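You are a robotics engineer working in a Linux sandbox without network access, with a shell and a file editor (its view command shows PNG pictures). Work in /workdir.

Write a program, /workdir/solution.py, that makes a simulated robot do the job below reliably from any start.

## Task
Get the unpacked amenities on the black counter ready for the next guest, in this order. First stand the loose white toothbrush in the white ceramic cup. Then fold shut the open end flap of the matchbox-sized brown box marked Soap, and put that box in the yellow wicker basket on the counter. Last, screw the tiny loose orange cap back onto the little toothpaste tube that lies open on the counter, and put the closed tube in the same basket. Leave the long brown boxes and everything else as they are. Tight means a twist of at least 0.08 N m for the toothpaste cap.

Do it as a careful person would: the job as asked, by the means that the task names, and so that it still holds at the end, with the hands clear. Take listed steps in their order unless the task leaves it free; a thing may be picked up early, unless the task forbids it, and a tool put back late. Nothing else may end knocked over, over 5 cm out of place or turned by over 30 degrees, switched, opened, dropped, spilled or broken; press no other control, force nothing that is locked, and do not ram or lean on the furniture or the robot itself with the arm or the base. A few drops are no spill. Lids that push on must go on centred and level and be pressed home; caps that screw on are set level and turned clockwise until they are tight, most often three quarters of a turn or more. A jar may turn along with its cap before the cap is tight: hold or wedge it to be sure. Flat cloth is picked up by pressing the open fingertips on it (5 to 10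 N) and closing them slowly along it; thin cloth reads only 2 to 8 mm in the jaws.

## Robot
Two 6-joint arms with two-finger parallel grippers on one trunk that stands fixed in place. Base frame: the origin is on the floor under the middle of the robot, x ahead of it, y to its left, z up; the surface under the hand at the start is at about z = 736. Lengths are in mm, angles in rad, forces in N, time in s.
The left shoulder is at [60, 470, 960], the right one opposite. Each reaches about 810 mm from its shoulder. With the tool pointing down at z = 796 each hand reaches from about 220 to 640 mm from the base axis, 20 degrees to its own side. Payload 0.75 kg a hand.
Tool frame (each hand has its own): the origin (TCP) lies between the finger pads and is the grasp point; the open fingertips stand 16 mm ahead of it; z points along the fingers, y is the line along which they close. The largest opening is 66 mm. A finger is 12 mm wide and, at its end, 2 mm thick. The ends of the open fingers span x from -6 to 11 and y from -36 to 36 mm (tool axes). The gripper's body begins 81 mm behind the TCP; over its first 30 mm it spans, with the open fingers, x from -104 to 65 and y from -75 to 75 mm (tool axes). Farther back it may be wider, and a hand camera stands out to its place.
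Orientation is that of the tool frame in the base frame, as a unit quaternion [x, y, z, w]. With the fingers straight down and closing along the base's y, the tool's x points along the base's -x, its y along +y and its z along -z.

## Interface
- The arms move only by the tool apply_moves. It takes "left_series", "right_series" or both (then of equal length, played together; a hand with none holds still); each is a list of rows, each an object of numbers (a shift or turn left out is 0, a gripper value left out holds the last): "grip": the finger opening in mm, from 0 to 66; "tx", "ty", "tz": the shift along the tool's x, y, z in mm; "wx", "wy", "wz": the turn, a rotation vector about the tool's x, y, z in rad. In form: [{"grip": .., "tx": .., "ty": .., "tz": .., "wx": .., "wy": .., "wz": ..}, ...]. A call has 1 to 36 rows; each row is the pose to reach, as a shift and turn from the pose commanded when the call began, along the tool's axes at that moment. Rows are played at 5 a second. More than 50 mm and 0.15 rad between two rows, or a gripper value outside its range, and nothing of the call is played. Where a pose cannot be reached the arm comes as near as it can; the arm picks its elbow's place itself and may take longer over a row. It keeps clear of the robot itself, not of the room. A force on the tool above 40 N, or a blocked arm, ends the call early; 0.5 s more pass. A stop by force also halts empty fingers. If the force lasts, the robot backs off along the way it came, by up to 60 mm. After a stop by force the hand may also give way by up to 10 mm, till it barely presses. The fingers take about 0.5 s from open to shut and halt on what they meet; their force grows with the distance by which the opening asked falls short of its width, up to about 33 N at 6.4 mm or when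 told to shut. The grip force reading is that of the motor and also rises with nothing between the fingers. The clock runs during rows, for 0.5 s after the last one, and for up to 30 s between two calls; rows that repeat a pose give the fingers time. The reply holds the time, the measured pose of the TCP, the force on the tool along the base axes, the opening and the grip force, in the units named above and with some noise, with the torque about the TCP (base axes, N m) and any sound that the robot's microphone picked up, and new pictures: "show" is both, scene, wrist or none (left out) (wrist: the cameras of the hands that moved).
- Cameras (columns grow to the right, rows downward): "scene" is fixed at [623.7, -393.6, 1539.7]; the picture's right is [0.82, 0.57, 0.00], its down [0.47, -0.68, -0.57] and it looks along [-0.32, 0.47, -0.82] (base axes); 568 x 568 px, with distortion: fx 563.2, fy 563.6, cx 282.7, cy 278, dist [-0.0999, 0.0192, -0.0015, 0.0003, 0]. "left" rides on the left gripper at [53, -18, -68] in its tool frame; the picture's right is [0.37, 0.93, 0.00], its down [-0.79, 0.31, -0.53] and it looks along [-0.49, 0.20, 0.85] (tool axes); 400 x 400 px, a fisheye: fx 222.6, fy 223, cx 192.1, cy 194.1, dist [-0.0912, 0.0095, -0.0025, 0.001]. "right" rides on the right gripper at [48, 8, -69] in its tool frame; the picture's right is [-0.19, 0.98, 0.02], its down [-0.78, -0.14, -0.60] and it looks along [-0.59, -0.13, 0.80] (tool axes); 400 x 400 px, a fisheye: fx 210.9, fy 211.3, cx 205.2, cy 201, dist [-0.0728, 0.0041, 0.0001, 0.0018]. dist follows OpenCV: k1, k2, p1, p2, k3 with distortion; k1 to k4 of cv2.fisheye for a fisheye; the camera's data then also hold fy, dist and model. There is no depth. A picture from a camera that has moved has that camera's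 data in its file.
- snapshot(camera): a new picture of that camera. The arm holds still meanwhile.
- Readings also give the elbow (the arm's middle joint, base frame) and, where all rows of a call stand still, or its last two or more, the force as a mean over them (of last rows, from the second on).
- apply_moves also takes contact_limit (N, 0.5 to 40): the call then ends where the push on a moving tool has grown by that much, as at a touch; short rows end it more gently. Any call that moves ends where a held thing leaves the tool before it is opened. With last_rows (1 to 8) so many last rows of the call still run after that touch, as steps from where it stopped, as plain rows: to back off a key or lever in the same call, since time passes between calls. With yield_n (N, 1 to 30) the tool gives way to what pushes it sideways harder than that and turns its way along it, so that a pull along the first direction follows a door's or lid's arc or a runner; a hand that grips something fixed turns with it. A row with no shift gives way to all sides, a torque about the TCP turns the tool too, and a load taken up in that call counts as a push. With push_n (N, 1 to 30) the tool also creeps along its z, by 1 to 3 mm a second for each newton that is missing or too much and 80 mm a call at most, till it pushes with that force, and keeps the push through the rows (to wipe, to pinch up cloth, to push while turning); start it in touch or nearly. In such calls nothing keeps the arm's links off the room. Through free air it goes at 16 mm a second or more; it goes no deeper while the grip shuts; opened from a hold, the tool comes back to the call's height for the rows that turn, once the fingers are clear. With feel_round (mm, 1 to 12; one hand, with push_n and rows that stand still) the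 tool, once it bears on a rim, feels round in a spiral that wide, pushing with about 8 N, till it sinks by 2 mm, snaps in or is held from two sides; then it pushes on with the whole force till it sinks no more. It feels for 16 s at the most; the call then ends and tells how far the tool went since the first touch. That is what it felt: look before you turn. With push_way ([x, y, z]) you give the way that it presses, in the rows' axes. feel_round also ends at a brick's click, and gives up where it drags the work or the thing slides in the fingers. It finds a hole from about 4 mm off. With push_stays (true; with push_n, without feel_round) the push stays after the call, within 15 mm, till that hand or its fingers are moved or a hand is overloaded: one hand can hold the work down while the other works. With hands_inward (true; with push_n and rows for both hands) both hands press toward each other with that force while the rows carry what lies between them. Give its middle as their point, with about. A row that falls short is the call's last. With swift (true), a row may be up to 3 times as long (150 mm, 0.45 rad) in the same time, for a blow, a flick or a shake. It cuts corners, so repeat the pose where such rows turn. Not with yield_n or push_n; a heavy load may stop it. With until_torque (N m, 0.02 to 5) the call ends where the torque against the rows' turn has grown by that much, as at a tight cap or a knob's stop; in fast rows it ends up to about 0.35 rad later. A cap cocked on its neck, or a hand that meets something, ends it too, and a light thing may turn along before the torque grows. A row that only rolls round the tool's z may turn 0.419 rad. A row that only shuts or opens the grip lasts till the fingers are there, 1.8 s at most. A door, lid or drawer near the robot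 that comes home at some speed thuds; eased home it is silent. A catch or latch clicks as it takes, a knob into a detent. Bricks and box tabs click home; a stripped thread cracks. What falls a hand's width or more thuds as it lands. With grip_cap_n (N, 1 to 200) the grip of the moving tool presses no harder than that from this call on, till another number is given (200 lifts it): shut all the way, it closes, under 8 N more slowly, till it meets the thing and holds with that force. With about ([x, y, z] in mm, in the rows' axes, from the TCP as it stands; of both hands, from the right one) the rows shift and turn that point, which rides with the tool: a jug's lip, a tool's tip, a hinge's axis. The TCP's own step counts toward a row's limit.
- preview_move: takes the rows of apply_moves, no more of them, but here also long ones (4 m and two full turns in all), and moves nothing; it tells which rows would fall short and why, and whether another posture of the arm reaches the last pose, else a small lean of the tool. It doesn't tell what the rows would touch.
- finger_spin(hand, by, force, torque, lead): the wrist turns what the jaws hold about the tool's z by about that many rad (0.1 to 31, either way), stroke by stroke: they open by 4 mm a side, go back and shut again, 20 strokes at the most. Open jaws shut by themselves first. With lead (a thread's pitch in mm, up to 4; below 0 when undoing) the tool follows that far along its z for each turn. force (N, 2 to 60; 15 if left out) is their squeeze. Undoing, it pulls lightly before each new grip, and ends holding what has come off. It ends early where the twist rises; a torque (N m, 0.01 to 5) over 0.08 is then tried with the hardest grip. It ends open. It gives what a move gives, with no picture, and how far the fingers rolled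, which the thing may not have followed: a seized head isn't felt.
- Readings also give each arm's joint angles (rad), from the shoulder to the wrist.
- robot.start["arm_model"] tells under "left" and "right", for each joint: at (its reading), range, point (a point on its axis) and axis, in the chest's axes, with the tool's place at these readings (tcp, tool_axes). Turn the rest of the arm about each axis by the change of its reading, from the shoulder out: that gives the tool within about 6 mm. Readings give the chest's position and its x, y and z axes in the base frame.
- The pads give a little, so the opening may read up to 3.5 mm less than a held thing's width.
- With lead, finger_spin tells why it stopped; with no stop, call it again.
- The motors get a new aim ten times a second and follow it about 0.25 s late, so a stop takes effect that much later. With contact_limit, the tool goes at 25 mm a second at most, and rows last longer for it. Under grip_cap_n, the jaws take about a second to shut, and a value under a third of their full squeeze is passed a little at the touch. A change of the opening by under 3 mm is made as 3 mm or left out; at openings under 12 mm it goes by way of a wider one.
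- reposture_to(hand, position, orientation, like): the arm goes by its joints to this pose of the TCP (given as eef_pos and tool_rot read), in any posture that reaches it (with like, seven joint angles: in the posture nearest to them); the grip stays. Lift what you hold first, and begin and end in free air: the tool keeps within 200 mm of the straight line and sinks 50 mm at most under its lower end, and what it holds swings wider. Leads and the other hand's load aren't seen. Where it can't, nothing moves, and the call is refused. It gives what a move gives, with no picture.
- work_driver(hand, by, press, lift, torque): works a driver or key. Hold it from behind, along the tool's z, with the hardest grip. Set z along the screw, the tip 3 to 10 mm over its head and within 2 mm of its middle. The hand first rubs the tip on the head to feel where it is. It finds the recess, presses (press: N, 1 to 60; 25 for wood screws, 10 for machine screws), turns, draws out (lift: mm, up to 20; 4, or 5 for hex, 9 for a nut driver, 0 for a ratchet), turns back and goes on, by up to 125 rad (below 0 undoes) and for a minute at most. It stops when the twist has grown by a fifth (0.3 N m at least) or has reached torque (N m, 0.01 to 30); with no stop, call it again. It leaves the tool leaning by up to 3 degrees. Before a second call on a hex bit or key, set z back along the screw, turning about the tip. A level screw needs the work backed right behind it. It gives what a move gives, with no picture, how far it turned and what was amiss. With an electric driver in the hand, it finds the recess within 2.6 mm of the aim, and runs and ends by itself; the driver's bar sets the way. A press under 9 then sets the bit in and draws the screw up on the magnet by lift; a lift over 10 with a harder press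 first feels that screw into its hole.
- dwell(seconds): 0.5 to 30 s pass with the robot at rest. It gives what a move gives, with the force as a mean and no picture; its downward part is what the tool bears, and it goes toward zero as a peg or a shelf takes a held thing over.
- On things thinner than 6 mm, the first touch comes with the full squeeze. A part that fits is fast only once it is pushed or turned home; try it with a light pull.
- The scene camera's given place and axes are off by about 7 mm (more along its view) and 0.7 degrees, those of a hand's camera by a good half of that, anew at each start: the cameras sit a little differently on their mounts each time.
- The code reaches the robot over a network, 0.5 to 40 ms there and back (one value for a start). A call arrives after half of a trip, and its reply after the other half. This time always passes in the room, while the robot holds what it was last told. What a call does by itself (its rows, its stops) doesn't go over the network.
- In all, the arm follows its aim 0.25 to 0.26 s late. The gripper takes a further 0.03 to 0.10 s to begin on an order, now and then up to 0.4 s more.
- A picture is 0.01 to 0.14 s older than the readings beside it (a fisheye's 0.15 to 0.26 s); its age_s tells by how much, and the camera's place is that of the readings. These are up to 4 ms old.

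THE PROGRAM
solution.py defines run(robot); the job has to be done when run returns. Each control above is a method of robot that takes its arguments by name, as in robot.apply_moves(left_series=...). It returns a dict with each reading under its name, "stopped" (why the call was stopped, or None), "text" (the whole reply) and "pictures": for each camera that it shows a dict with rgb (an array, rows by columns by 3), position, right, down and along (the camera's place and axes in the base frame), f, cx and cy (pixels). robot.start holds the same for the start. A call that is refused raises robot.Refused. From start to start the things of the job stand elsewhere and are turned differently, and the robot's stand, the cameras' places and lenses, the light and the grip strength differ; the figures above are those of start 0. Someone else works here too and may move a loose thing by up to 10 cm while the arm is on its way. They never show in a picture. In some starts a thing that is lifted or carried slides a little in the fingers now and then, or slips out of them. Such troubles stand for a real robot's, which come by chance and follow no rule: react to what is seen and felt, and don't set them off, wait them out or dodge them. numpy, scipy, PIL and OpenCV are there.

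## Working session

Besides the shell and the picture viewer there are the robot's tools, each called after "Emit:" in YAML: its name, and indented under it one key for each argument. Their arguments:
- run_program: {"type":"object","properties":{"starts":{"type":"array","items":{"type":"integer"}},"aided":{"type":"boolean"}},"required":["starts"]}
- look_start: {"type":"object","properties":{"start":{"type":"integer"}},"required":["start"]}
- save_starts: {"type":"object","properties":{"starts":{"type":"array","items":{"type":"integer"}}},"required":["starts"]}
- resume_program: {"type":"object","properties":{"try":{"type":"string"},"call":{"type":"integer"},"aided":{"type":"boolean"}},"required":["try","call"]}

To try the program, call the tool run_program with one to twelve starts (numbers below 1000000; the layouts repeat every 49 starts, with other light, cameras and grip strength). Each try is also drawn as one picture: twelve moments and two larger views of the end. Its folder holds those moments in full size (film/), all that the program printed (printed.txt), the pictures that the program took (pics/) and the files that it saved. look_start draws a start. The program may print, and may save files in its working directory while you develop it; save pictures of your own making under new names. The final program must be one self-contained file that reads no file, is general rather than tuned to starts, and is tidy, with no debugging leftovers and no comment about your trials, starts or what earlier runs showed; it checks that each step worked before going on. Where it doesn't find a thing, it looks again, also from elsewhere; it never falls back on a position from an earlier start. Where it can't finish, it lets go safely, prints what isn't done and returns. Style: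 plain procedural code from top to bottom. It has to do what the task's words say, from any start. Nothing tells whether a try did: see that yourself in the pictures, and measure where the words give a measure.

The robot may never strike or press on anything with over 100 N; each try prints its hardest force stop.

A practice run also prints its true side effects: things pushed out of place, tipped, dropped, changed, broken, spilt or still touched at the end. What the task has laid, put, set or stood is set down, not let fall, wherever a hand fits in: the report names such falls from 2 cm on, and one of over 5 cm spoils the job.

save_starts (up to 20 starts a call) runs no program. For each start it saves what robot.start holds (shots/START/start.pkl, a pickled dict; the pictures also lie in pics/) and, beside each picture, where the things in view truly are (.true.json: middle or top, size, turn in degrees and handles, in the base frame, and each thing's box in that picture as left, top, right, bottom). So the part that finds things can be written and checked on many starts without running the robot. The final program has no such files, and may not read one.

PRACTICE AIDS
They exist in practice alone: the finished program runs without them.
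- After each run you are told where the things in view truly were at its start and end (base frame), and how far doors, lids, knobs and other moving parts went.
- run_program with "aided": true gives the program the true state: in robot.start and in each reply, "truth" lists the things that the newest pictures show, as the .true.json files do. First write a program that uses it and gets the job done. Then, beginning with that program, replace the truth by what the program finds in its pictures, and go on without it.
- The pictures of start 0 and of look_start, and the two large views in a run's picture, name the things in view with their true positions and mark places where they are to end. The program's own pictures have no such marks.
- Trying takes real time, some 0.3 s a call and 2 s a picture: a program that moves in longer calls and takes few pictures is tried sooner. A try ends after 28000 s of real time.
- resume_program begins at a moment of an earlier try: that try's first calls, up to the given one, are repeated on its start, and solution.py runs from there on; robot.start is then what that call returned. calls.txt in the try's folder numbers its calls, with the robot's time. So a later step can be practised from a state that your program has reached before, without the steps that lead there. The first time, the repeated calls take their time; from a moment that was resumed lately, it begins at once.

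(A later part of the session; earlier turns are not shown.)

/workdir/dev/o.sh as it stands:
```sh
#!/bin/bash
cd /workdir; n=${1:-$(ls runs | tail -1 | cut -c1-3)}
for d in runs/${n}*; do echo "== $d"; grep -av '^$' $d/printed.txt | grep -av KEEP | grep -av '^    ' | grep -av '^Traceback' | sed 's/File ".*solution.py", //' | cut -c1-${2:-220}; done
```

```bash
cd /workdir && dev/o.sh
```

```text
== runs/030_start14
start [-1.5  0.6 24.7] [ 1. 11. -3.  7.  1. -6.] [-2.  2.  3.] [0.18, 0.03, 0.28]
dwell [-1.5  0.6 24.7] [ 1. 11. -3.  7.  1. -6.] [-2.  2.  3.] [0.23, 0.06, 0.3]
dwell [-1.5  0.6 24.7] [ 1. 11. -3.  7.  1. -6.] [-2.  2.  3.] [0.18, 0.06, 0.28]
dwell [-1.5  0.6 24.7] [ 1. 11. -3.  7.  1. -6.] [-2.  2.  3.] [0.17, 0.04, 0.33]
still [-1.5  0.6 24.7] [ 1. 11. -3.  7.  1. -6.] [-2.  2.  3.] [0.2, 0.08, 0.28]
still [-1.5  0.6 24.7] [ 1. 11. -3.  7.  1. -6.] [-2.  2.  3.] [0.2, 0.05, 0.28]
still [-1.5  0.6 24.7] [ 1. 11. -3.  7.  1. -6.] [-2.  2.  3.] [0.2, 0.08, 0.28]
tiny [-1.5  0.6 24.7] [ 1. 11. -3.  7.  1. -6.] [-2.  2.  3.] [0.19, 0.05, 0.28]
tiny [-1.5  0.6 24.7] [ 1. 11. -3.  7.  1. -6.] [-2.  2.  3.] [0.17, 0.03, 0.29]
tiny [-1.5  0.6 24.7] [ 1. 11. -3.  7.  1. -6.] [-2.  2.  3.] [0.2, 0.04, 0.29]
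tiny [-1.4  0.6 24.7] [ 1. 11. -3.  7.  1. -6.] [-2.  2.  3.] [0.16, 0.03, 0.28]
tiny [-1.4  0.6 24.7] [ 1. 11. -3.  7.  1. -6.] [-2.  2.  3.] [0.18, 0.01, 0.3]
tiny [-1.4  0.6 24.7] [ 1. 11. -3.  7.  1. -6.] [-2.  2.  3.] [0.15, 0.06, 0.3]
one [-0.2  0.4 23.4] [ 2.  9. -4.  4.  0. -4.] [-1.  1.  2.] [0.18, 0.07, 0.32]
one [-0.6  0.  23.1] [ 2. 12. -7.  5.  0. -4.] [-1.  1.  2.] [0.18, 0.01, 0.3]
one [-1.  -0.3 22.3] [ 1. 14. -8.  5.  2. -4.] [-1.  1.  2.] [0.17, 0.04, 0.3]
one [-1.7 -0.  21.1] [ 0. 13. -5.  6.  2. -4.] [-2.  1.  6.] [0.23, 0.05, 0.26]
one [-1.5 -0.2 20.2] [ 0. 14. -7.  6.  2. -4.] [-1. -1.  4.] [0.16, 0.03, 0.32]
one [-1.6 -0.3 19.4] [-0. 15. -7.  7.  4. -4.] [-1.  0.  7.] [0.18, 0.0, 0.28]
one [-1.8  0.  17.5] [-1. 13. -4.  6.  5. -4.] [-2.  1.  6.] [0.18, -0.02, 0.3]
one [-2.1 -0.  17.1] [-0. 15. -6.  7.  4. -4.] [-2.  1.  6.] [0.21, 0.02, 0.31]
six [-1.1  0.2 16. ] [ 1. 13. -7.  3.  3. -4.] [-4.  0.  2.] [0.2, 0.02, 0.27]
six [-1.  -0.2 14.2] [-2. 11. -6.  0.  5. -4.] [-3. -1.  2.] [0.16, 0.07, 0.33]
six [-0.3 -0.3 13.3] [-1. 11. -7.  0.  4. -1.] [-3. -1.  2.] [0.13, 0.03, 0.26]
six [-0.  -0.5 11.5] [-2.  8. -5. -3.  4. -1.] [-2.  1. -0.] [0.18, 0.07, 0.26]
six [-0.1 -0.5 11.4] [-1. 11. -8. -2.  3. -1.] [-2.  1. -0.] [0.16, 0.06, 0.3]
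six [-0.9  0.2 10.3] [-0. 10. -6. -0.  2. -1.] [-2.  2.  3.] [0.27, 0.06, 0.24]
[0.794, 0.56, 0.0, 1.864, 1.927, 0.691, -2.361]
```

```bash
cd /workdir && ls && wc -l parts/*.py && cat build.sh && cat parts/10_geometry.py parts/20_camera.py
```

```text
__pycache__
build.sh
dev
exp
parts
pics
runs
shots
solution.py
start0
  158 parts/10_geometry.py
   98 parts/20_camera.py
  121 parts/30_calib.py
  122 parts/40_motion.py
   75 parts/45_outline.py
  222 parts/50_vision.py
  182 parts/60_plan.py
  222 parts/70_handle.py
  159 parts/80_screw.py
   24 parts/85_job.py
 1383 total
#!/bin/bash
# usage: build.sh experiment.py  -> dev build of solution.py
cd /workdir; cat parts/[1-8]*.py "$@" dev/hook.py > solution.py; python3 -m py_compile solution.py
import itertools

import cv2
import numpy as np
from scipy.optimize import least_squares
from scipy.spatial.transform import Rotation

HANDS = ("left", "right")
OTHER = {"left": "right", "right": "left"}
SIDE = {"left": 1.0, "right": -1.0}
JOINTS = [0, 1, 3, 4, 5, 6]
EX, EY, EZ = np.eye(3)
TIP = 16.0

W = {}


class Trouble(Exception):
    """A step did not work out."""


# ---------------------------------------------------------------- geometry

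def unit(v):
    v = np.asarray(v, float)
    return v / (np.linalg.norm(v, axis=-1, keepdims=True) + 1e-12)


def length(v):
    return float(np.linalg.norm(v))


def turn(vector):
    return cv2.Rodrigues(np.array(vector, float))[0]


def turn_of(matrix):
    return Rotation.from_matrix(matrix).as_rotvec()


def heading(angle):
    return np.array([np.cos(angle), np.sin(angle), 0.0])


def frame(position=(0, 0, 0), axes=np.eye(3)):
    pose = np.eye(4)
    pose[:3, :3], pose[:3, 3] = axes, position
    return pose


def inverse(pose):
    return frame(-pose[:3, :3].T @ pose[:3, 3], pose[:3, :3].T)


def placed(pose, points):
    return np.asarray(points, float) @ pose[:3, :3].T + pose[:3, 3]


def shifted(pose, shift):
    return frame(pose[:3, 3] + shift, pose[:3, :3])


def nudged(pose, change):
    """The pose shifted by change[:3] and turned in place by change[3:] degrees."""
    return frame(pose[:3, 3] + change[:3], turn(np.radians(change[3:6])) @ pose[:3, :3])


def pointing_down(yaw, pitch=0.0, lean=0.0):
    """Tool axes with -x along the heading yaw and the fingers swung toward it by pitch."""
    return turn(EZ * yaw) @ turn(EX * lean) @ turn(-EY * pitch) @ np.diag([-1.0, 1.0, -1.0])


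# -------------------------------------------------------------- kinematics

def chain(arm, angles):
    pose = np.eye(4)
    for axis, point, angle in zip(arm["axes"], arm["points"], angles):
        spin = turn(axis * angle)
        pose = pose @ frame(point - spin @ point, spin)
    return pose


def read_arm(start, hand):
    """The arm's joint axes and tool pose with all joints at zero."""
    model = start["arm_model"][hand]
    chest = EZ * start["chest position"][2]
    given = {"axes": unit(np.array(model["axis"])[JOINTS]), "points": np.array(model["point"])[JOINTS] + chest}
    back = -np.array(model["at"])[JOINTS]
    links = [chain(given, back[:k]) for k in range(7)]
    tool = frame(model["tcp"] + chest, turn(turn_of(np.array(model["tool_axes"]).T)))
    return {"axes": np.array([links[k][:3, :3] @ given["axes"][k] for k in range(6)]),
            "points": np.array([placed(links[k], given["points"][k]) for k in range(6)]),
            "tool": links[6] @ tool, "range": np.array(model["range"])[JOINTS]}


def forward(hand, angles):
    return chain(W["arm"][hand], angles) @ W["arm"][hand]["tool"]


def angle_about(axis, a, b):
    return np.arctan2(axis @ np.cross(a, b), a @ b - (axis @ a) * (axis @ b))


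def backward(hand, pose):
    """Joint angles for a pose as the motors read it (elbow up, wrist bent down), or None."""
    arm = W["arm"][hand]
    axes, (_, shoulder, elbow, _, wrist, _) = arm["axes"], arm["points"]
    aim = pose
    for _ in range(2):
        whole = aim @ inverse(arm["tool"])
        reach = placed(whole, wrist) - shoulder
        upper, fore = elbow - shoulder, wrist - elbow
        bend = (reach @ reach - upper @ upper - fore @ fore) / (2 * length(upper) * length(fore))
        if abs(bend) >= 1:
            return None
        q = np.zeros(6)
        q[0] = angle_about(axes[0], np.cross(axes[1], EZ), reach)
        q[2] = np.arccos(bend) - angle_about(axes[2], upper, fore)
        q[1] = angle_about(axes[1], upper + turn(axes[2] * q[2]) @ fore, turn(-axes[0] * q[0]) @ reach)
        basis = np.column_stack([axes[3], axes[4], np.cross(axes[3], axes[4])])
        rest = basis.T @ chain(arm, q[:3])[:3, :3].T @ whole[:3, :3] @ basis
        q[3] = np.arctan2(rest[1, 0], -rest[2, 0])
        q[4] = np.arccos(np.clip(rest[0, 0], -1, 1))
        q[5] = np.arctan2(rest[0, 1], rest[0, 2]) * np.sign(axes[3] @ axes[5])
        aim = pose @ inverse(forward(hand, q)) @ aim
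    return q


def true_pose(hand, angles, errors=None):
    """Where the tool really is at these joint readings, by the calibrated errors."""
    errors = W["errors"][hand] if errors is None else errors
    return stand(hand, errors) @ forward(hand, angles + np.radians(errors[:6]))


def stand(hand, errors):
    shoulder = frame(W["arm"][hand]["points"][1])
    return nudged(shoulder, errors[12:18]) @ inverse(shoulder)


def angles_for(hand, pose):
    """The joint readings at which the tool really has this pose, or None."""
    errors = W["errors"][hand]
    q = backward(hand, inverse(stand(hand, errors)) @ pose)
    return None if q is None else q - np.radians(errors[:6])


def read_pose(reply, hand):
    return frame(reply[hand + "_eef_pos"], Rotation.from_quat(reply[hand + "_tool_rot"]).as_matrix())


def read_angles(reply, hand):
    """The joint readings, refined by the finer reading of the tool's position."""
    q = np.array(reply[hand + "_joint angles"])[JOINTS]
    position = forward(hand, q)[:3, 3]
    slopes = np.array([(forward(hand, q + step)[:3, 3] - position) * 1e4 for step in np.eye(6) * 1e-4]).T
    return q + np.linalg.pinv(slopes) @ (reply[hand + "_eef_pos"] - position)


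# ----------------------------------------------------------------- cameras

def blur(image, sigma):
    return cv2.GaussianBlur(image, (0, 0), sigma)


def lens(picture, points):
    """Pixels of points that are given in the camera's axes."""
    k = picture["dist"]
    x, y, z = points[..., 0], points[..., 1], points[..., 2]
    if picture["model"] == "fisheye":
        across = np.hypot(x, y) + 1e-9
        angle = np.arctan2(across, z)
        a2 = np.minimum(angle * angle, 2.0)
        scale = angle * (1 + a2 * (k[0] + a2 * (k[1] + a2 * (k[2] + a2 * k[3])))) / across
        u, v = x * scale, y * scale
    else:
        x, y = x / np.maximum(z, 1e-3), y / np.maximum(z, 1e-3)
        r2 = np.minimum(x * x + y * y, 1.0)
        scale = 1 + r2 * (k[0] + r2 * (k[1] + r2 * k[4]))
        u = x * scale + 2 * k[2] * x * y + k[3] * (r2 + 2 * x * x)
        v = y * scale + k[2] * (r2 + 2 * y * y) + 2 * k[3] * x * y
    return np.stack([u * picture["f"] + picture["cx"], v * picture["fy"] + picture["cy"]], -1)


def pixels(view, points):
    return lens(view["picture"], placed(inverse(view["pose"]), points))


def sample(image, at):
    at = np.asarray(at, np.float32)
    return cv2.remap(image, at[..., 0], at[..., 1], cv2.INTER_LINEAR)


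def on_level(pose, rays, height):
    """Where rays in a camera's axes meet a level plane."""
    ways = rays @ pose[:3, :3].T
    return pose[:3, 3] + ways * ((height - pose[2, 3]) / ways[..., 2:])


def finger_hulls(opening):
    sections = (((-8, 14), (-5, 8), 20), ((-22, 24), (-5, 40), -38), ((-22, 28), (-5, 40), -70))
    return [np.array([(x, side * (opening / 2 + y), z) for xs, ys, z in sections for x in xs for y in ys])
            for side in (-1, 1)]


def block(xs, ys, zs):
    return np.array(list(itertools.product(xs, ys, zs)), float)


def arm_hulls(reply, hand):
    """Convex pieces that cover an arm and its hand."""
    pose = true_pose(hand, read_angles(reply, hand))
    hulls = finger_hulls(reply[hand + "_opening"])
    hulls += [block((-35, 35), (-78, 78), (-75, -125)), block((-110, 72), (-35, 35), (-55, -140))]
    joints = [W["arm"][hand]["points"][1], reply[hand + "_elbow"], placed(pose, -200 * EZ), placed(pose, -120 * EZ)]
    cube = block(*[(-42, 42)] * 3)
    return [placed(pose, hull) for hull in hulls] + [np.vstack([cube + a, cube + b]) for a, b in zip(joints, joints[1:])]


def blank_out(view, mask, hull):
    ahead = placed(inverse(view["pose"]), hull)
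    ahead = ahead[ahead[:, 2] > 0]
    if len(ahead) > 2:
        cv2.fillConvexPoly(mask, cv2.convexHull(lens(view["picture"], ahead).astype(np.int32)), 0)


def camera_pose(view, errors=None):
    errors = W["errors"][view["camera"]] if errors is None else errors
    if view["camera"] == "scene":
        return nudged(view["given"], errors)
    return true_pose(view["camera"], view["angles"], errors) @ nudged(view["mount"], errors[6:12])


def make_view(reply, camera):
    """A picture with its camera's pose and a mask of the pixels that the robot does not hide."""
    picture = reply["pictures"][camera]
    axes = np.array([picture["right"], picture["down"], picture["along"]]).T
    view = {"camera": camera, "picture": picture, "given": frame(picture["position"], turn(turn_of(axes)))}
    free = np.ones(picture["rgb"].shape[:2], np.uint8)
    if camera in HANDS:
        view["angles"] = read_angles(reply, camera)
        view["mount"] = inverse(forward(camera, view["angles"])) @ view["given"]
        radius = lens(picture, np.array([0.82, 0.0, 0.57]))[0] - picture["cx"]
        free = cv2.circle(0 * free, (int(picture["cx"]), int(picture["cy"])), int(radius), 1, -1)
    view["pose"] = camera_pose(view)
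    view["hands"] = {hand: (true_pose(hand, read_angles(reply, hand)), reply[hand + "_opening"]) for hand in HANDS}
    hulls = {hand: arm_hulls(reply, hand) for hand in HANDS}
    view["framed"] = np.pad(free[2:-2, 2:-2], 2)
    view["clear"] = view["framed"].copy()
    for hull in [hull for hand in HANDS if hand != camera for hull in hulls[hand][2:]]:
        blank_out(view, view["clear"], hull)
    view["free"] = view["clear"].copy()
    for hull in hulls["left"][:2] + hulls["right"][:2]:
        blank_out(view, view["free"], hull)
    return view
```

```bash
cd /workdir && cat parts/30_calib.py parts/40_motion.py
```

```text
# ------------------------------- calibration on the counter's marble pattern

CELL = 1.5
GRID = np.stack(np.meshgrid(np.arange(180, 740, CELL), np.arange(-460, 460, CELL), indexing="ij"), -1)
ARM_SPREAD = np.array([1.5, 0.5, 0.5, 3, 3, 3, 4, 4, 5, 0.4, 0.4, 0.4, 1.5, 1.5, 1.5, 0.2, 0.2, 0.01])
SCENE_SPREAD = np.array([8, 8, 8, 0.6, 0.6, 0.6])


def pattern(view):
    """The bare counter's pattern as seen from straight above, and how well each cell is seen."""
    ground = np.dstack([GRID, np.full(GRID.shape[:2], W["counter"])])
    at = pixels(view, ground)
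    colour = sample(view["picture"]["rgb"].astype(np.float32), at)
    away = np.linalg.norm(ground - view["pose"][:3, 3], axis=2)
    above = view["pose"][2, 3] - W["counter"]
    coarse = away * away / above / view["picture"]["f"]
    bare = (sample(view["free"], at) > 0) & (coarse < 5) & (above > 0.3 * away)
    if bare.sum() < 100:
        return np.zeros(bare.shape, np.float32), np.zeros(bare.shape, np.float32)
    grey, soft = colour.mean(2), blur(colour, 1.0)
    tint = np.log((soft[..., 0] + 10) / (soft[..., 2] + 10))
    things = (grey > 2.6 * np.median(grey[bare]) + 10) | (np.abs(tint - np.median(tint[bare])) > 0.16)
    bare = (bare & (cv2.dilate(things.astype(np.uint8), np.ones((7, 7))) == 0)).astype(np.float32)

    def mean(values, sigma):
        return blur(values * bare, sigma) / (blur(bare, sigma) + 1e-3)

    shade = np.log(grey + 8)
    spots = mean(shade, 1.1) - mean(shade, 5)
    return spots * bare / (np.sqrt(mean(spots * spots, 6)) + 0.004), (bare / (1 + coarse ** 2)).astype(np.float32)


def mosaic(views):
    patterns = [pattern(view) for view in views]
    weight = sum(seen for _, seen in patterns)
    return sum(spots * seen for spots, seen in patterns) / (weight + 1e-6), weight


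def match_patches(view, chart, reach):
    """Finds patches of the chart in the view: their cell numbers and their rays in the camera's axes."""
    half = 16
    spots, seen = pattern(view)
    spots = np.pad(spots, reach)
    full = [cv2.blur((weight > 0.01).astype(np.float32), (2 * half + 1,) * 2) > 0.7 for weight in (seen, chart[1])]
    cells, places = [], []
    for i, j in itertools.product(*(range(half, n - half, half) for n in seen.shape)):
        if not (full[0][i, j] and full[1][i, j]):
            continue
        score = cv2.matchTemplate(spots[i - half:i + half + 1 + 2 * reach, j - half:j + half + 1 + 2 * reach],
                                  chart[0][i - half:i + half + 1, j - half:j + half + 1], cv2.TM_CCORR_NORMED)
        _, best, _, (b, a) = cv2.minMaxLoc(score)
        if best > 0.35 and 0 < min(a, b) and max(a, b) < 2 * reach:
            before, after = score[[a - 1, a], [b, b - 1]], score[[a + 1, a], [b, b + 1]]
            shift = np.array([a, b]) - reach + (after - before) / (2 * (2 * best - after - before) + 1e-9)
            cells.append(i * GRID.shape[1] + j)
            places.append([*(GRID[i, j] + shift * CELL), W["counter"]])
    return np.array(cells, int), placed(inverse(view["pose"]), np.reshape(places, (-1, 3)))


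def register(view, chart, reaches):
    """Moves the view's pose until its pattern lies on the chart, and keeps the matches that agree."""
    first, change = view["pose"], np.zeros(6)
    view["cells"] = np.zeros(0, int)
    for reach in reaches:
        cells, rays = match_patches(view, chart, reach)
        goals = GRID.reshape(-1, 2)[cells]

        def misses(x):
            return on_level(nudged(first, x), rays, W["counter"])[:, :2] - goals

        agree = np.ones(len(cells), bool)
        if reach > 10 and len(cells) >= 10:
            agree = cv2.estimateAffine2D(misses(change) + goals, goals, ransacReprojThreshold=4, maxIters=5000)[1].ravel() > 0
        if agree.sum() < 10:
            view["pose"] = first
            return False
        change = least_squares(lambda x: np.append(misses(x)[agree], x / [20, 20, 20, 5, 5, 5]), change,
                               loss="soft_l1", f_scale=0.7, max_nfev=15).x
        view["pose"] = nudged(first, change)
    agree = np.linalg.norm(misses(change), axis=1) < 1.8
    if agree.sum() < max(12, 0.5 * len(agree)):
        view["pose"] = first
        return False
    view["cells"], view["rays"] = cells[agree], rays[agree]
    return True


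def adjust(views):
    """Fits joint offsets, camera mounts and the counter's height so that all views agree."""
    views = [view for view in views if len(view["cells"])]
    _, spot, count = np.unique(np.concatenate([view["cells"] for view in views]), return_inverse=True, return_counts=True)
    spread = np.concatenate([ARM_SPREAD, ARM_SPREAD, SCENE_SPREAD])

    def split(x):
        return dict(zip(("left", "right", "scene"), np.split(x[1:], [len(ARM_SPREAD), 2 * len(ARM_SPREAD)])))

    def misses(x):
        errors = split(x)
        hits = np.concatenate([on_level(camera_pose(view, errors[view["camera"]]), view["rays"], x[0]) for view in views])
        apart = [hits[:, k] - (np.bincount(spot, hits[:, k]) / count)[spot] for k in (0, 1)]
        return np.concatenate([apart[0] / 3, apart[1] / 3, x[1:] / spread])

    guess = np.concatenate([[W["counter"]], W["errors"]["left"], W["errors"]["right"], W["errors"]["scene"]])
    fit = least_squares(misses, guess, x_scale=np.append(5, spread), max_nfev=12)
    W["counter"], W["errors"] = float(fit.x[0]), split(fit.x)
    return 3 * float(np.std(fit.fun[:-len(spread)]))


def calibrate(views):
    """Calibrates from the scene picture (the first view) and pictures of both hands."""
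    known = views[:1]
    for reaches in ((36, 8, 4), (14, 4), (4,)):
        chart = mosaic(known)
        known = [view for view in views if register(view, chart, reaches)]
        scatter = adjust(known)
        for view in views:
            view["pose"] = camera_pose(view)
    W["views"], W["chart"] = known, mosaic(known)
    return scatter


# ------------------------------------------------------------------ motion

STICTION = np.array([2.5, 18.0, 8.0, 2.0, 3.5, 2.5]) / 1000
ROW_KEYS = ("tx", "ty", "tz", "wx", "wy", "wz")


def angles(hand):
    return W["angles"][hand]


def tool(hand):
    return true_pose(hand, angles(hand))


def opening(hand):
    return W["reply"][hand + "_opening"]


def note(reply):
    W["reply"], W["angles"] = reply, {hand: read_angles(reply, hand) for hand in HANDS}
    W["heard"] += str(reply.get("heard", ""))
    return reply


def row_to(start, pose, grip):
    step = inverse(start) @ pose
    row = dict(zip(ROW_KEYS, map(float, [*step[:3, 3], *turn_of(step[:3, :3])])))
    if grip is not None:
        row["grip"] = float(grip)
    return row


def play(paths, grips=None, show="none", **options):
    """Sends the motors through lists of poses, one per hand, and returns the reason of a stop."""
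    count = max(map(len, paths.values()))
    paths = {hand: list(path) + [path[-1]] * (count - len(path)) for hand, path in paths.items()}
    for first in range(0, count, 20):
        rows = {hand + "_series": [row_to(W["aim"][hand], pose, (grips or {}).get(hand)) for pose in path[first:first + 20]]
                for hand, path in paths.items()}
        reply = note(W["robot"].apply_moves(show=show if first + 20 >= count else "none", **rows, **options))
        for hand, path in paths.items():
            W["aim"][hand] = read_pose(reply, hand) if reply["stopped"] else path[first:first + 20][-1]
        if reply["stopped"]:
            return reply["stopped"]
    return None


def follow(routes, grips=None, rest=4, free=True, **options):
    """Leads the joints through lists of angles, ahead of them by as much as their friction holds back."""
    paths, before = {}, {hand: angles(hand) for hand in routes}
    ways = {}
    for hand, route in routes.items():
        way, last, paths[hand] = np.zeros(6), before[hand], []
        for q in route:
            way = np.clip(way + (q - last) / 0.0015, -1, 1)
            paths[hand].append(forward(hand, q + W["sag"][hand] + STICTION * way))
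            last = q
        paths[hand] += paths[hand][-1:] * rest
        ways[hand] = way
    stop = play(paths, grips, **options)
    if free and not stop:
        for hand, route in routes.items():
            ahead = route[-1] + W["sag"][hand] + STICTION * ways[hand] - angles(hand)
            slid = (np.abs(angles(hand) - before[hand]) > 0.003) & (np.abs(ways[hand]) == 1)
            shown = np.where(slid, ahead - STICTION * ways[hand], np.clip(W["sag"][hand], ahead - STICTION, ahead + STICTION))
            W["sag"][hand] = np.clip(0.3 * W["sag"][hand] + 0.7 * shown, -0.03, 0.03)
    return stop


def small_steps(poses, step):
    return all(length(a[:3, 3] - b[:3, 3]) <= step and length(turn_of(a[:3, :3].T @ b[:3, :3])) <= 0.1
               for a, b in zip(poses, poses[1:]))


def swing_route(hand, goal, step=28):
    """Angles on the way to a pose, joint by joint."""
    start, end = angles(hand), angles_for(hand, goal)
    if end is None:
        raise Trouble("a pose is out of the %s arm's reach" % hand)
    for count in itertools.count(1):
        route = np.linspace(start, end, count + 1)
        if small_steps([forward(hand, q) for q in route], step):
            return list(route[1:])


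def line_route(hand, corners, step=12):
    """Angles on straight lines through poses."""
    route, start = [], tool(hand)
    for goal in corners:
        shift, spin = goal[:3, 3] - start[:3, 3], turn_of(goal[:3, :3] @ start[:3, :3].T)
        count = int(max(length(shift) / step, length(spin) / 0.09)) + 1
        route += [angles_for(hand, frame(start[:3, 3] + shift * k / count, turn(spin * k / count) @ start[:3, :3]))
                  for k in range(1, count + 1)]
        start = goal
    if any(q is None for q in route) or np.abs(np.diff([angles(hand)] + route, axis=0)).max() > 0.6:
        raise Trouble("a path is out of the %s arm's reach" % hand)
    return route


def check(stop):
    if stop:
        raise Trouble(stop)


def slide(hand, *corners, step=12, grip=None, **options):
    check(follow({hand: line_route(hand, corners, step)}, {hand: grip}, **options))


def set_grip(hand, width, force=200):
    check(play({hand: [W["aim"][hand]] * 3}, {hand: width}, grip_cap_n=force))


def last_views():
    return [make_view(W["reply"], camera) for camera in ("scene", *HANDS) if camera in W["reply"]["pictures"]]


def glance(show="both", hands=HANDS):
    """Pictures from where the cameras are."""
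    check(play({hand: [W["aim"][hand]] for hand in hands}, show=show))
    return last_views()
```

```bash
cd /workdir && cat parts/45_outline.py parts/50_vision.py
```

```text
# ------------------------------------------------- fitting shapes to outlines

def rings(profile, corners=20):
    """A body along z, as a stack of ellipses given by rows of z and the two half axes."""
    around = np.linspace(0, 2 * np.pi, corners, endpoint=False)
    return np.array([np.column_stack([a * np.cos(around), b * np.sin(around), z + 0 * around]) for z, a, b in profile])


def behind_fingers(view, points):
    """Which points a finger of either hand hides from the camera."""
    ways = unit(view["pose"][:3, 3] - points)
    sight = points[:, None] + ways[:, None] * np.arange(3, 60, 1.5)[:, None]
    hidden = np.zeros(len(points), bool)
    for pose, width in view["hands"].values():
        x, y, z = np.moveaxis(placed(inverse(pose), sight), -1, 0)
        back, out = TIP + 0.7 - z, np.abs(y) - width / 2
        hidden |= ((back > 0) & (np.abs(x - 2.5) < 6 + 0.25 * back) & (out > 0) & (out < 3.5 + 0.55 * back)).any(1)
    return hidden


def outline(view, body):
    """Points on a body's outline, as mixes of its corners, and their outward normals in the picture."""
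    at = pixels(view, body).reshape(-1, 2).astype(np.float32)
    count = body.shape[1]
    hulls = [k * count + cv2.convexHull(at[k * count:(k + 2) * count], returnPoints=False)[:, 0] for k in range(len(body) - 1)]
    mixes, normals = [], []
    for hull in hulls:
        sides = at[np.roll(hull, -1)] - at[hull]
        run = np.append(0, np.cumsum(np.linalg.norm(sides, axis=1)))
        places = np.interp(np.arange(0, run[-1], max(1.5, run[-1] / 150)), run, np.arange(len(run)))
        side, part = places.astype(int) % len(hull), places[:, None] % 1
        mixes.append(np.eye(len(at))[hull[side]] * (1 - part) + np.eye(len(at))[np.roll(hull, -1)[side]] * part)
        normals.append(unit(sides[side, ::-1] * [1, -1]))
    mixes, normals = np.concatenate(mixes), np.concatenate(normals)
    outer = [all(cv2.pointPolygonTest(at[hull], point, False) < 0 for hull in hulls) for point in mixes @ at + normals]
    shown = outer & ~behind_fingers(view, mixes @ body.reshape(-1, 3)) & (sample(view["clear"], [mixes @ at])[0] > 0)
    return mixes[shown], normals[shown]


def find_edges(view, body, signal, reach):
    """For each outline point the place within reach (mm) where the signal falls off most, and its weight."""
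    mixes, normals = outline(view, body)
    if not len(mixes):
        return mixes, normals, normals, np.zeros(0)
    at = mixes @ pixels(view, body).reshape(-1, 2)
    reach = max(2.0, reach * view["picture"]["f"] / length(body.mean((0, 1)) - view["pose"][:3, 3]))
    offsets = np.arange(-np.ceil(4 * reach) - 2, np.ceil(4 * reach) + 3) / 4
    levels = sample(signal, at[:, None] + normals[:, None] * offsets[:, None])
    falls, offsets = levels[:, :-4] - levels[:, 4:], offsets[2:-2]
    best = (falls * (1 - 0.5 * (offsets / reach) ** 2)).argmax(1)
    strength = falls[np.arange(len(at)), best]
    return mixes, normals, at + normals * offsets[best, None], np.clip(2 * strength - 0.5, 0, 1)


def fit_outlines(sights, guess, spread, reaches=(5, 3, 1.5, 1)):
    """Fits numbers so that bodies match their pictures. A sight is a view, its signal and the body by the numbers.

    Returns the numbers and, for each sight, the share of its outline that was found in place."""
    x = guess = np.array(guess, float)
    for reach in reaches:
        edges = [find_edges(view, body(x), signal, reach) for view, signal, body in sights]

        def gaps(x):
            return [((mixes @ pixels(view, body(x)).reshape(-1, 2) - places) * normals).sum(1)
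                    for (view, _, body), (mixes, normals, places, _) in zip(sights, edges)]

        def misses(x):
            gap = np.concatenate(gaps(x))
            soft = gap / (1 + (gap / (0.5 * reach)) ** 2) ** 0.35
            return np.append(soft * np.concatenate([edge[3] for edge in edges]), (x - guess) / spread)

        x = least_squares(misses, x, x_scale=spread, max_nfev=8).x
    return x, [float(((np.abs(gap) < 1.2) * edge[3]).sum() / (len(gap) + 3)) for gap, edge in zip(gaps(x), edges)]


# ----------------------------------------------------------- finding things

def level_grid(low, high, cell, height):
    xs, ys = (np.arange(a, b, cell) for a, b in zip(low[:2], high[:2]))
    return np.stack(np.meshgrid(xs, ys, [W["counter"] + height], indexing="ij"), -1)[:, :, 0]


def colour_cast(camera):
    """The colour in which a camera shows the neutral counter."""
    colours = np.concatenate([sample(blur(view["picture"]["rgb"].astype(np.float32), 2), lens(view["picture"], view["rays"])[None])[0]
                              for view in W["views"] if view["camera"] == camera] or [np.ones((1, 3))])
    return np.median((colours + 1) / (colours.mean(1, keepdims=True) + 1), 0).astype(np.float32)


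def balanced(view):
    """The picture without its colour cast, and the counter's brightness in it."""
    if "balanced" not in view:
        image = view["picture"]["rgb"].astype(np.float32) / colour_cast(view["camera"])
        at = pixels(view, level_grid((250, -400), (680, 400), 5, 0))
        counter = sample(image.mean(2), at)[sample(view["free"], at) > 0]
        view["balanced"] = image, float(np.clip(np.percentile(np.append(counter, 30), 35), 12, 45))
    return view["balanced"]


def top_view(views, grid):
    """Joins views on a level grid, in units of the counter's brightness. The middle one of them is free of glare."""
    layers = []
    for view in views:
        image, level = balanced(view)
        at = pixels(view, grid)
        layers.append(np.where(sample(view["free"], at)[..., None] > 0, sample(image, at) / level, np.inf))
    layers = np.array(layers)
    light = layers.sum(3)
    middle = np.maximum(np.isfinite(light).sum(0) - 1, 0) // 2
    chosen = np.take_along_axis(np.argsort(light, 0), middle[None], 0)
    return np.nan_to_num(np.take_along_axis(layers, chosen[..., None], 0)[0], posinf=1.0).astype(np.float32)


def ramp(values, low, high):
    return np.clip((values - low) / (high - low), 0, 1)


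def likeness(name, colours):
    """How much each cell of a top view has a thing's colour, and how much it speaks against a free rim round it."""
    red, green, blue = np.moveaxis(blur(colours, 0.7) + 0.01, -1, 0)
    white, warm = ramp(blue, 1.8, 4), ramp(red - blue, 0.5, 1.7)
    if name == "brush":
        return white, white
    if name == "tube":
        return white * (0.3 + 1.2 * ramp(green / red, 1.08, 1.25)), white
    if name == "cap":
        return 1.3 * warm * ramp(red / green, 1.25, 1.45), 2 * warm
    if name == "box":
        brown = ramp(red, 1.2, 2) * ramp(red / green, 1.04, 1.14) * ramp(green / blue, 1.5, 1.2)
        return brown, brown
    if name == "cup":
        light = ramp(blue, 1.5, 2.5) * ramp(red / green, 1.22, 1.12)
        return light, light
    yellow = ramp(red, 1.2, 2) * ramp(green / blue, 1.2, 1.5) * ramp(red / green, 1.0, 1.1)
    return yellow, yellow


def lightness(view):
    return 0.8 * np.sqrt(blur(balanced(view)[0][..., 2], 0.5))


def redness(view):
    image = blur(balanced(view)[0], 0.6)
    return 0.8 * (np.sqrt(image[..., 0]) - 0.6 * np.sqrt(image[..., 2]))


def yellowness(view):
    image = blur(balanced(view)[0], 0.8) + 8
    return 3 * ramp(image[..., 0] / image[..., 2], 1.1, 1.7)


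def fine_lines(view):
    shade = np.log(balanced(view)[0].mean(2) + 10)
    return np.clip(25 * (blur(shade, 0.7) - blur(shade, 2)), 0, 3)


# Each thing has its own axes with z along it. A lying thing's x points down, its z to the head, neck or flap.
BODY = {
    "brush": rings([(-88.5, 1.5, 2), (-83, 3, 5), (10, 3, 5.3), (40, 2.5, 3), (55, 2.5, 3), (63, 2.5, 5.5), (84, 2.5, 5.5),
                    (88.5, 2, 2.5)], 12),
    "tube": rings([(0, 3.2, 3.2), (-5.8, 3.2, 3.2), (-7.7, 6.6, 6.6), (-33.5, 4.3, 7.3), (-63, 0.8, 10.1)]),
    "cap": rings([(0, 5.8, 5.8), (10.8, 5.8, 5.8)]),
    "box": rings([(-26.3, 0.1, 19.3), (26.3, 0.1, 19.3)], 4) - 8 * EX,
    "cup": rings([(0, 35, 35), (101, 36.5, 36.5)], 32),
    "basket": rings([(0, 95, 95), (48, 110, 110)], 48)}
SIGNAL = {"brush": lightness, "tube": lightness, "cap": redness, "box": fine_lines, "cup": lightness, "basket": yellowness}
AXIS_HEIGHT = {"brush": 3.5, "tube": 6.6, "box": 8.0}
FOOTPRINT = {"brush": (88, 4.5, 9), "tube": (31, 7.5, 9), "cap": (6, 6, 9), "box": (28, 18, 14), "cup": (34, 34, 20),
             "basket": (92, 92, 30)}
LEVELS = {"brush": (5,), "tube": (9,), "cap": (8,), "box": (16,), "cup": (6, 94), "basket": (8, 44)}
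FLOOR = {"cup": 6.0, "basket": 8.0}


def resting(name, x, y, yaw, floor=0.0):
    """The pose of a thing that lies or stands on a level floor."""
    if name not in AXIS_HEIGHT:
        return frame((x, y, W["counter"] + floor), turn(EZ * yaw))
    return frame((x, y, W["counter"] + floor + AXIS_HEIGHT[name]), turn(EZ * yaw) @ turn(EY * np.pi / 2))


def body_of(name):
    return BODY[name] * (W["scale"] if name in ("tube", "cap") else 1)


def corners_of(name):
    return block((-8, 8), (-18.5, 0, 18.5), (-26, 0, 26)) if name == "box" else body_of(name).reshape(-1, 3)


def middle_of(name):
    return EZ * (body_of(name)[..., 2].min() + body_of(name)[..., 2].max()) / 2


def search(name, views, low, high, floor):
    """The likeliest few poses of a thing in an area, by its colour and footprint."""
    long, wide, rim = FOOTPRINT[name]
    cell = 4.0 if name in FLOOR else 2.0
    grids = [level_grid(low, high, cell, floor + level) for level in LEVELS[name]]
    inner, outer = np.min([likeness(name, top_view(views, grid)) for grid in grids], 0)
    half = int(np.hypot(long, wide) + rim) // int(cell) + 1
    across = np.moveaxis(np.mgrid[-half:half + 1, -half:half + 1], 0, -1) * cell
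    yaws = np.arange(0, np.pi, 4 / long if long > wide else np.pi)
    scores = []
    for yaw in yaws:
        u, v = np.moveaxis(across @ turn(EZ * yaw)[:2, :2], -1, 0)
        outside = np.maximum(np.abs(u) - long, np.abs(v) - wide) if long > wide else np.hypot(u, v) - long
        inside, around = outside <= 0, (outside > rim / 3) & (outside < rim)
        scores.append(cv2.filter2D(inner, -1, inside / inside.sum()) - 1.5 * cv2.filter2D(outer, -1, around / around.sum()))
    best, poses = np.max(scores, 0), []
    while len(poses) < 3 and best.max() > max(0.25, 0.6 * np.max(scores)):
        i, j = np.unravel_index(best.argmax(), best.shape)
        yaw = yaws[np.argmax([score[i, j] for score in scores])]
        poses.append(resting(name, *grids[0][i, j, :2], yaw, floor) @ frame(-middle_of(name) * (name in AXIS_HEIGHT)))
        cv2.circle(best, (int(j), int(i)), half, 0, -1)
    return poses


def nearest_views(views, points, count):
    """The views that show most of the points, the sharpest first."""
    shown = [view for view in views if sample(view["free"], pixels(view, points)[None]).mean() > 0.4]
    return sorted(shown, key=lambda view: length(view["pose"][:3, 3] - points.mean(0)) / view["picture"]["f"])[:count]


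def refine(name, pose, views, reaches):
    """Fits a resting thing's outline and, if it fits, notes its pose and size. Tells whether it did."""
    middle = frame(placed(pose, middle_of(name)))

    def posed(x):
        return nudged(middle, np.array([x[0], x[1], 0, 0, 0, x[2]])) @ inverse(middle) @ pose

    sights = [(view, SIGNAL[name](view), lambda x: placed(posed(x), body_of(name) * (1 + x[3])))
              for view in nearest_views(views, placed(pose, corners_of(name)), 4)]
    if not sights:
        return False
    x, support = fit_outlines(sights, np.zeros(4), np.array([5, 5, 5, 0.02 if name == "tube" else 1e-5]), reaches)
    W["debug"] = np.round(support, 2)
    if np.mean(sorted(support)[len(support) // 2:]) < 0.45:
        return False
    W["pose"][name], W["scale"] = posed(x), float(np.clip(W["scale"] * (1 + x[3]), 0.88, 1.14))
    return True


def shown_at(views, signal, points):
    """The mean of a signal over each row of points, in the views that show them."""
    total, count = 0, 1e-3
    for view in views:
        at = pixels(view, points)
        free = sample(view["free"], at)
        total, count = total + (sample(signal(view), at) * free).sum(1), count + free.sum(1)
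    return total / count


def flap_lines(pose, views):
    """How clearly the edges of an open flap show at the box's front end."""
    rim = [(0.5, -18), (0.7, -18), (0.9, -18), (0.5, 18), (0.7, 18), (0.9, 18)] + [(1, y) for y in range(-18, 19, 4)]
    flaps = [[(15.5 * out * np.cos(angle) - 8, y, 25.5 + 15.5 * out * np.sin(angle)) for out, y in rim]
             for angle in np.radians(range(90, 166, 4))]
    return shown_at(views, fine_lines, placed(pose, flaps)).max()


def front_cue(name, pose, views):
    """A number that is greater when the pose has the thing the right way round."""
    views = nearest_views(views, placed(pose, corners_of(name)), 4)
    if name not in AXIS_HEIGHT or not views:
        return 0.0
    if name == "box":
        return pose[:3, 2] @ W["pose"][name][:3, 2] if W["folded"] else flap_lines(pose, views)
    tail = block([-2], (-3, 0, 3), range(-80, -35, 3)) if name == "brush" else block([0], (-7, 7), range(-61, -54))
    return shown_at(views, lambda view: np.sqrt(balanced(view)[0].min(2)), placed(pose, tail)[None])[0]


def right_way_round(name, pose, views):
    return max(pose, pose @ frame(2 * middle_of(name), turn(EX * np.pi)), key=lambda way: front_cue(name, way, views))


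def beige(view):
    image, level = balanced(view)
    red, _, blue = np.moveaxis(cv2.erode(blur(image, 0.7), np.ones((3, 3))) + 1, -1, 0)
    return ramp(red / blue, 1.15, 1.35) * ramp(blue / level, 1, 4)


def handles_toward_x(pose, views):
    """The basket's pose, turned so that its two handles lie on its x axis."""
    turns = [pose @ frame(axes=turn(EZ * yaw)) for yaw in np.radians(range(0, 180, 4))]
    handles = block((-97, 97), range(-30, 31, 5), [63])
    return turns[shown_at(views, beige, np.array([placed(way, handles) for way in turns])).argmax()]


def find(name, views, low=(200, -480), high=(760, 480), floor=0.0):
    """Looks for a thing in an area and notes its pose. Tells whether it is there."""
    for pose in search(name, views, low, high, floor):
        if refine(name, right_way_round(name, pose, views), views, (8, 4, 2) if name in FLOOR else (5, 2.5, 1.5)):
            pose = W["pose"][name]
            W["pose"][name] = handles_toward_x(pose, views) if name == "basket" else right_way_round(name, pose, views)
            return True
    return False
```

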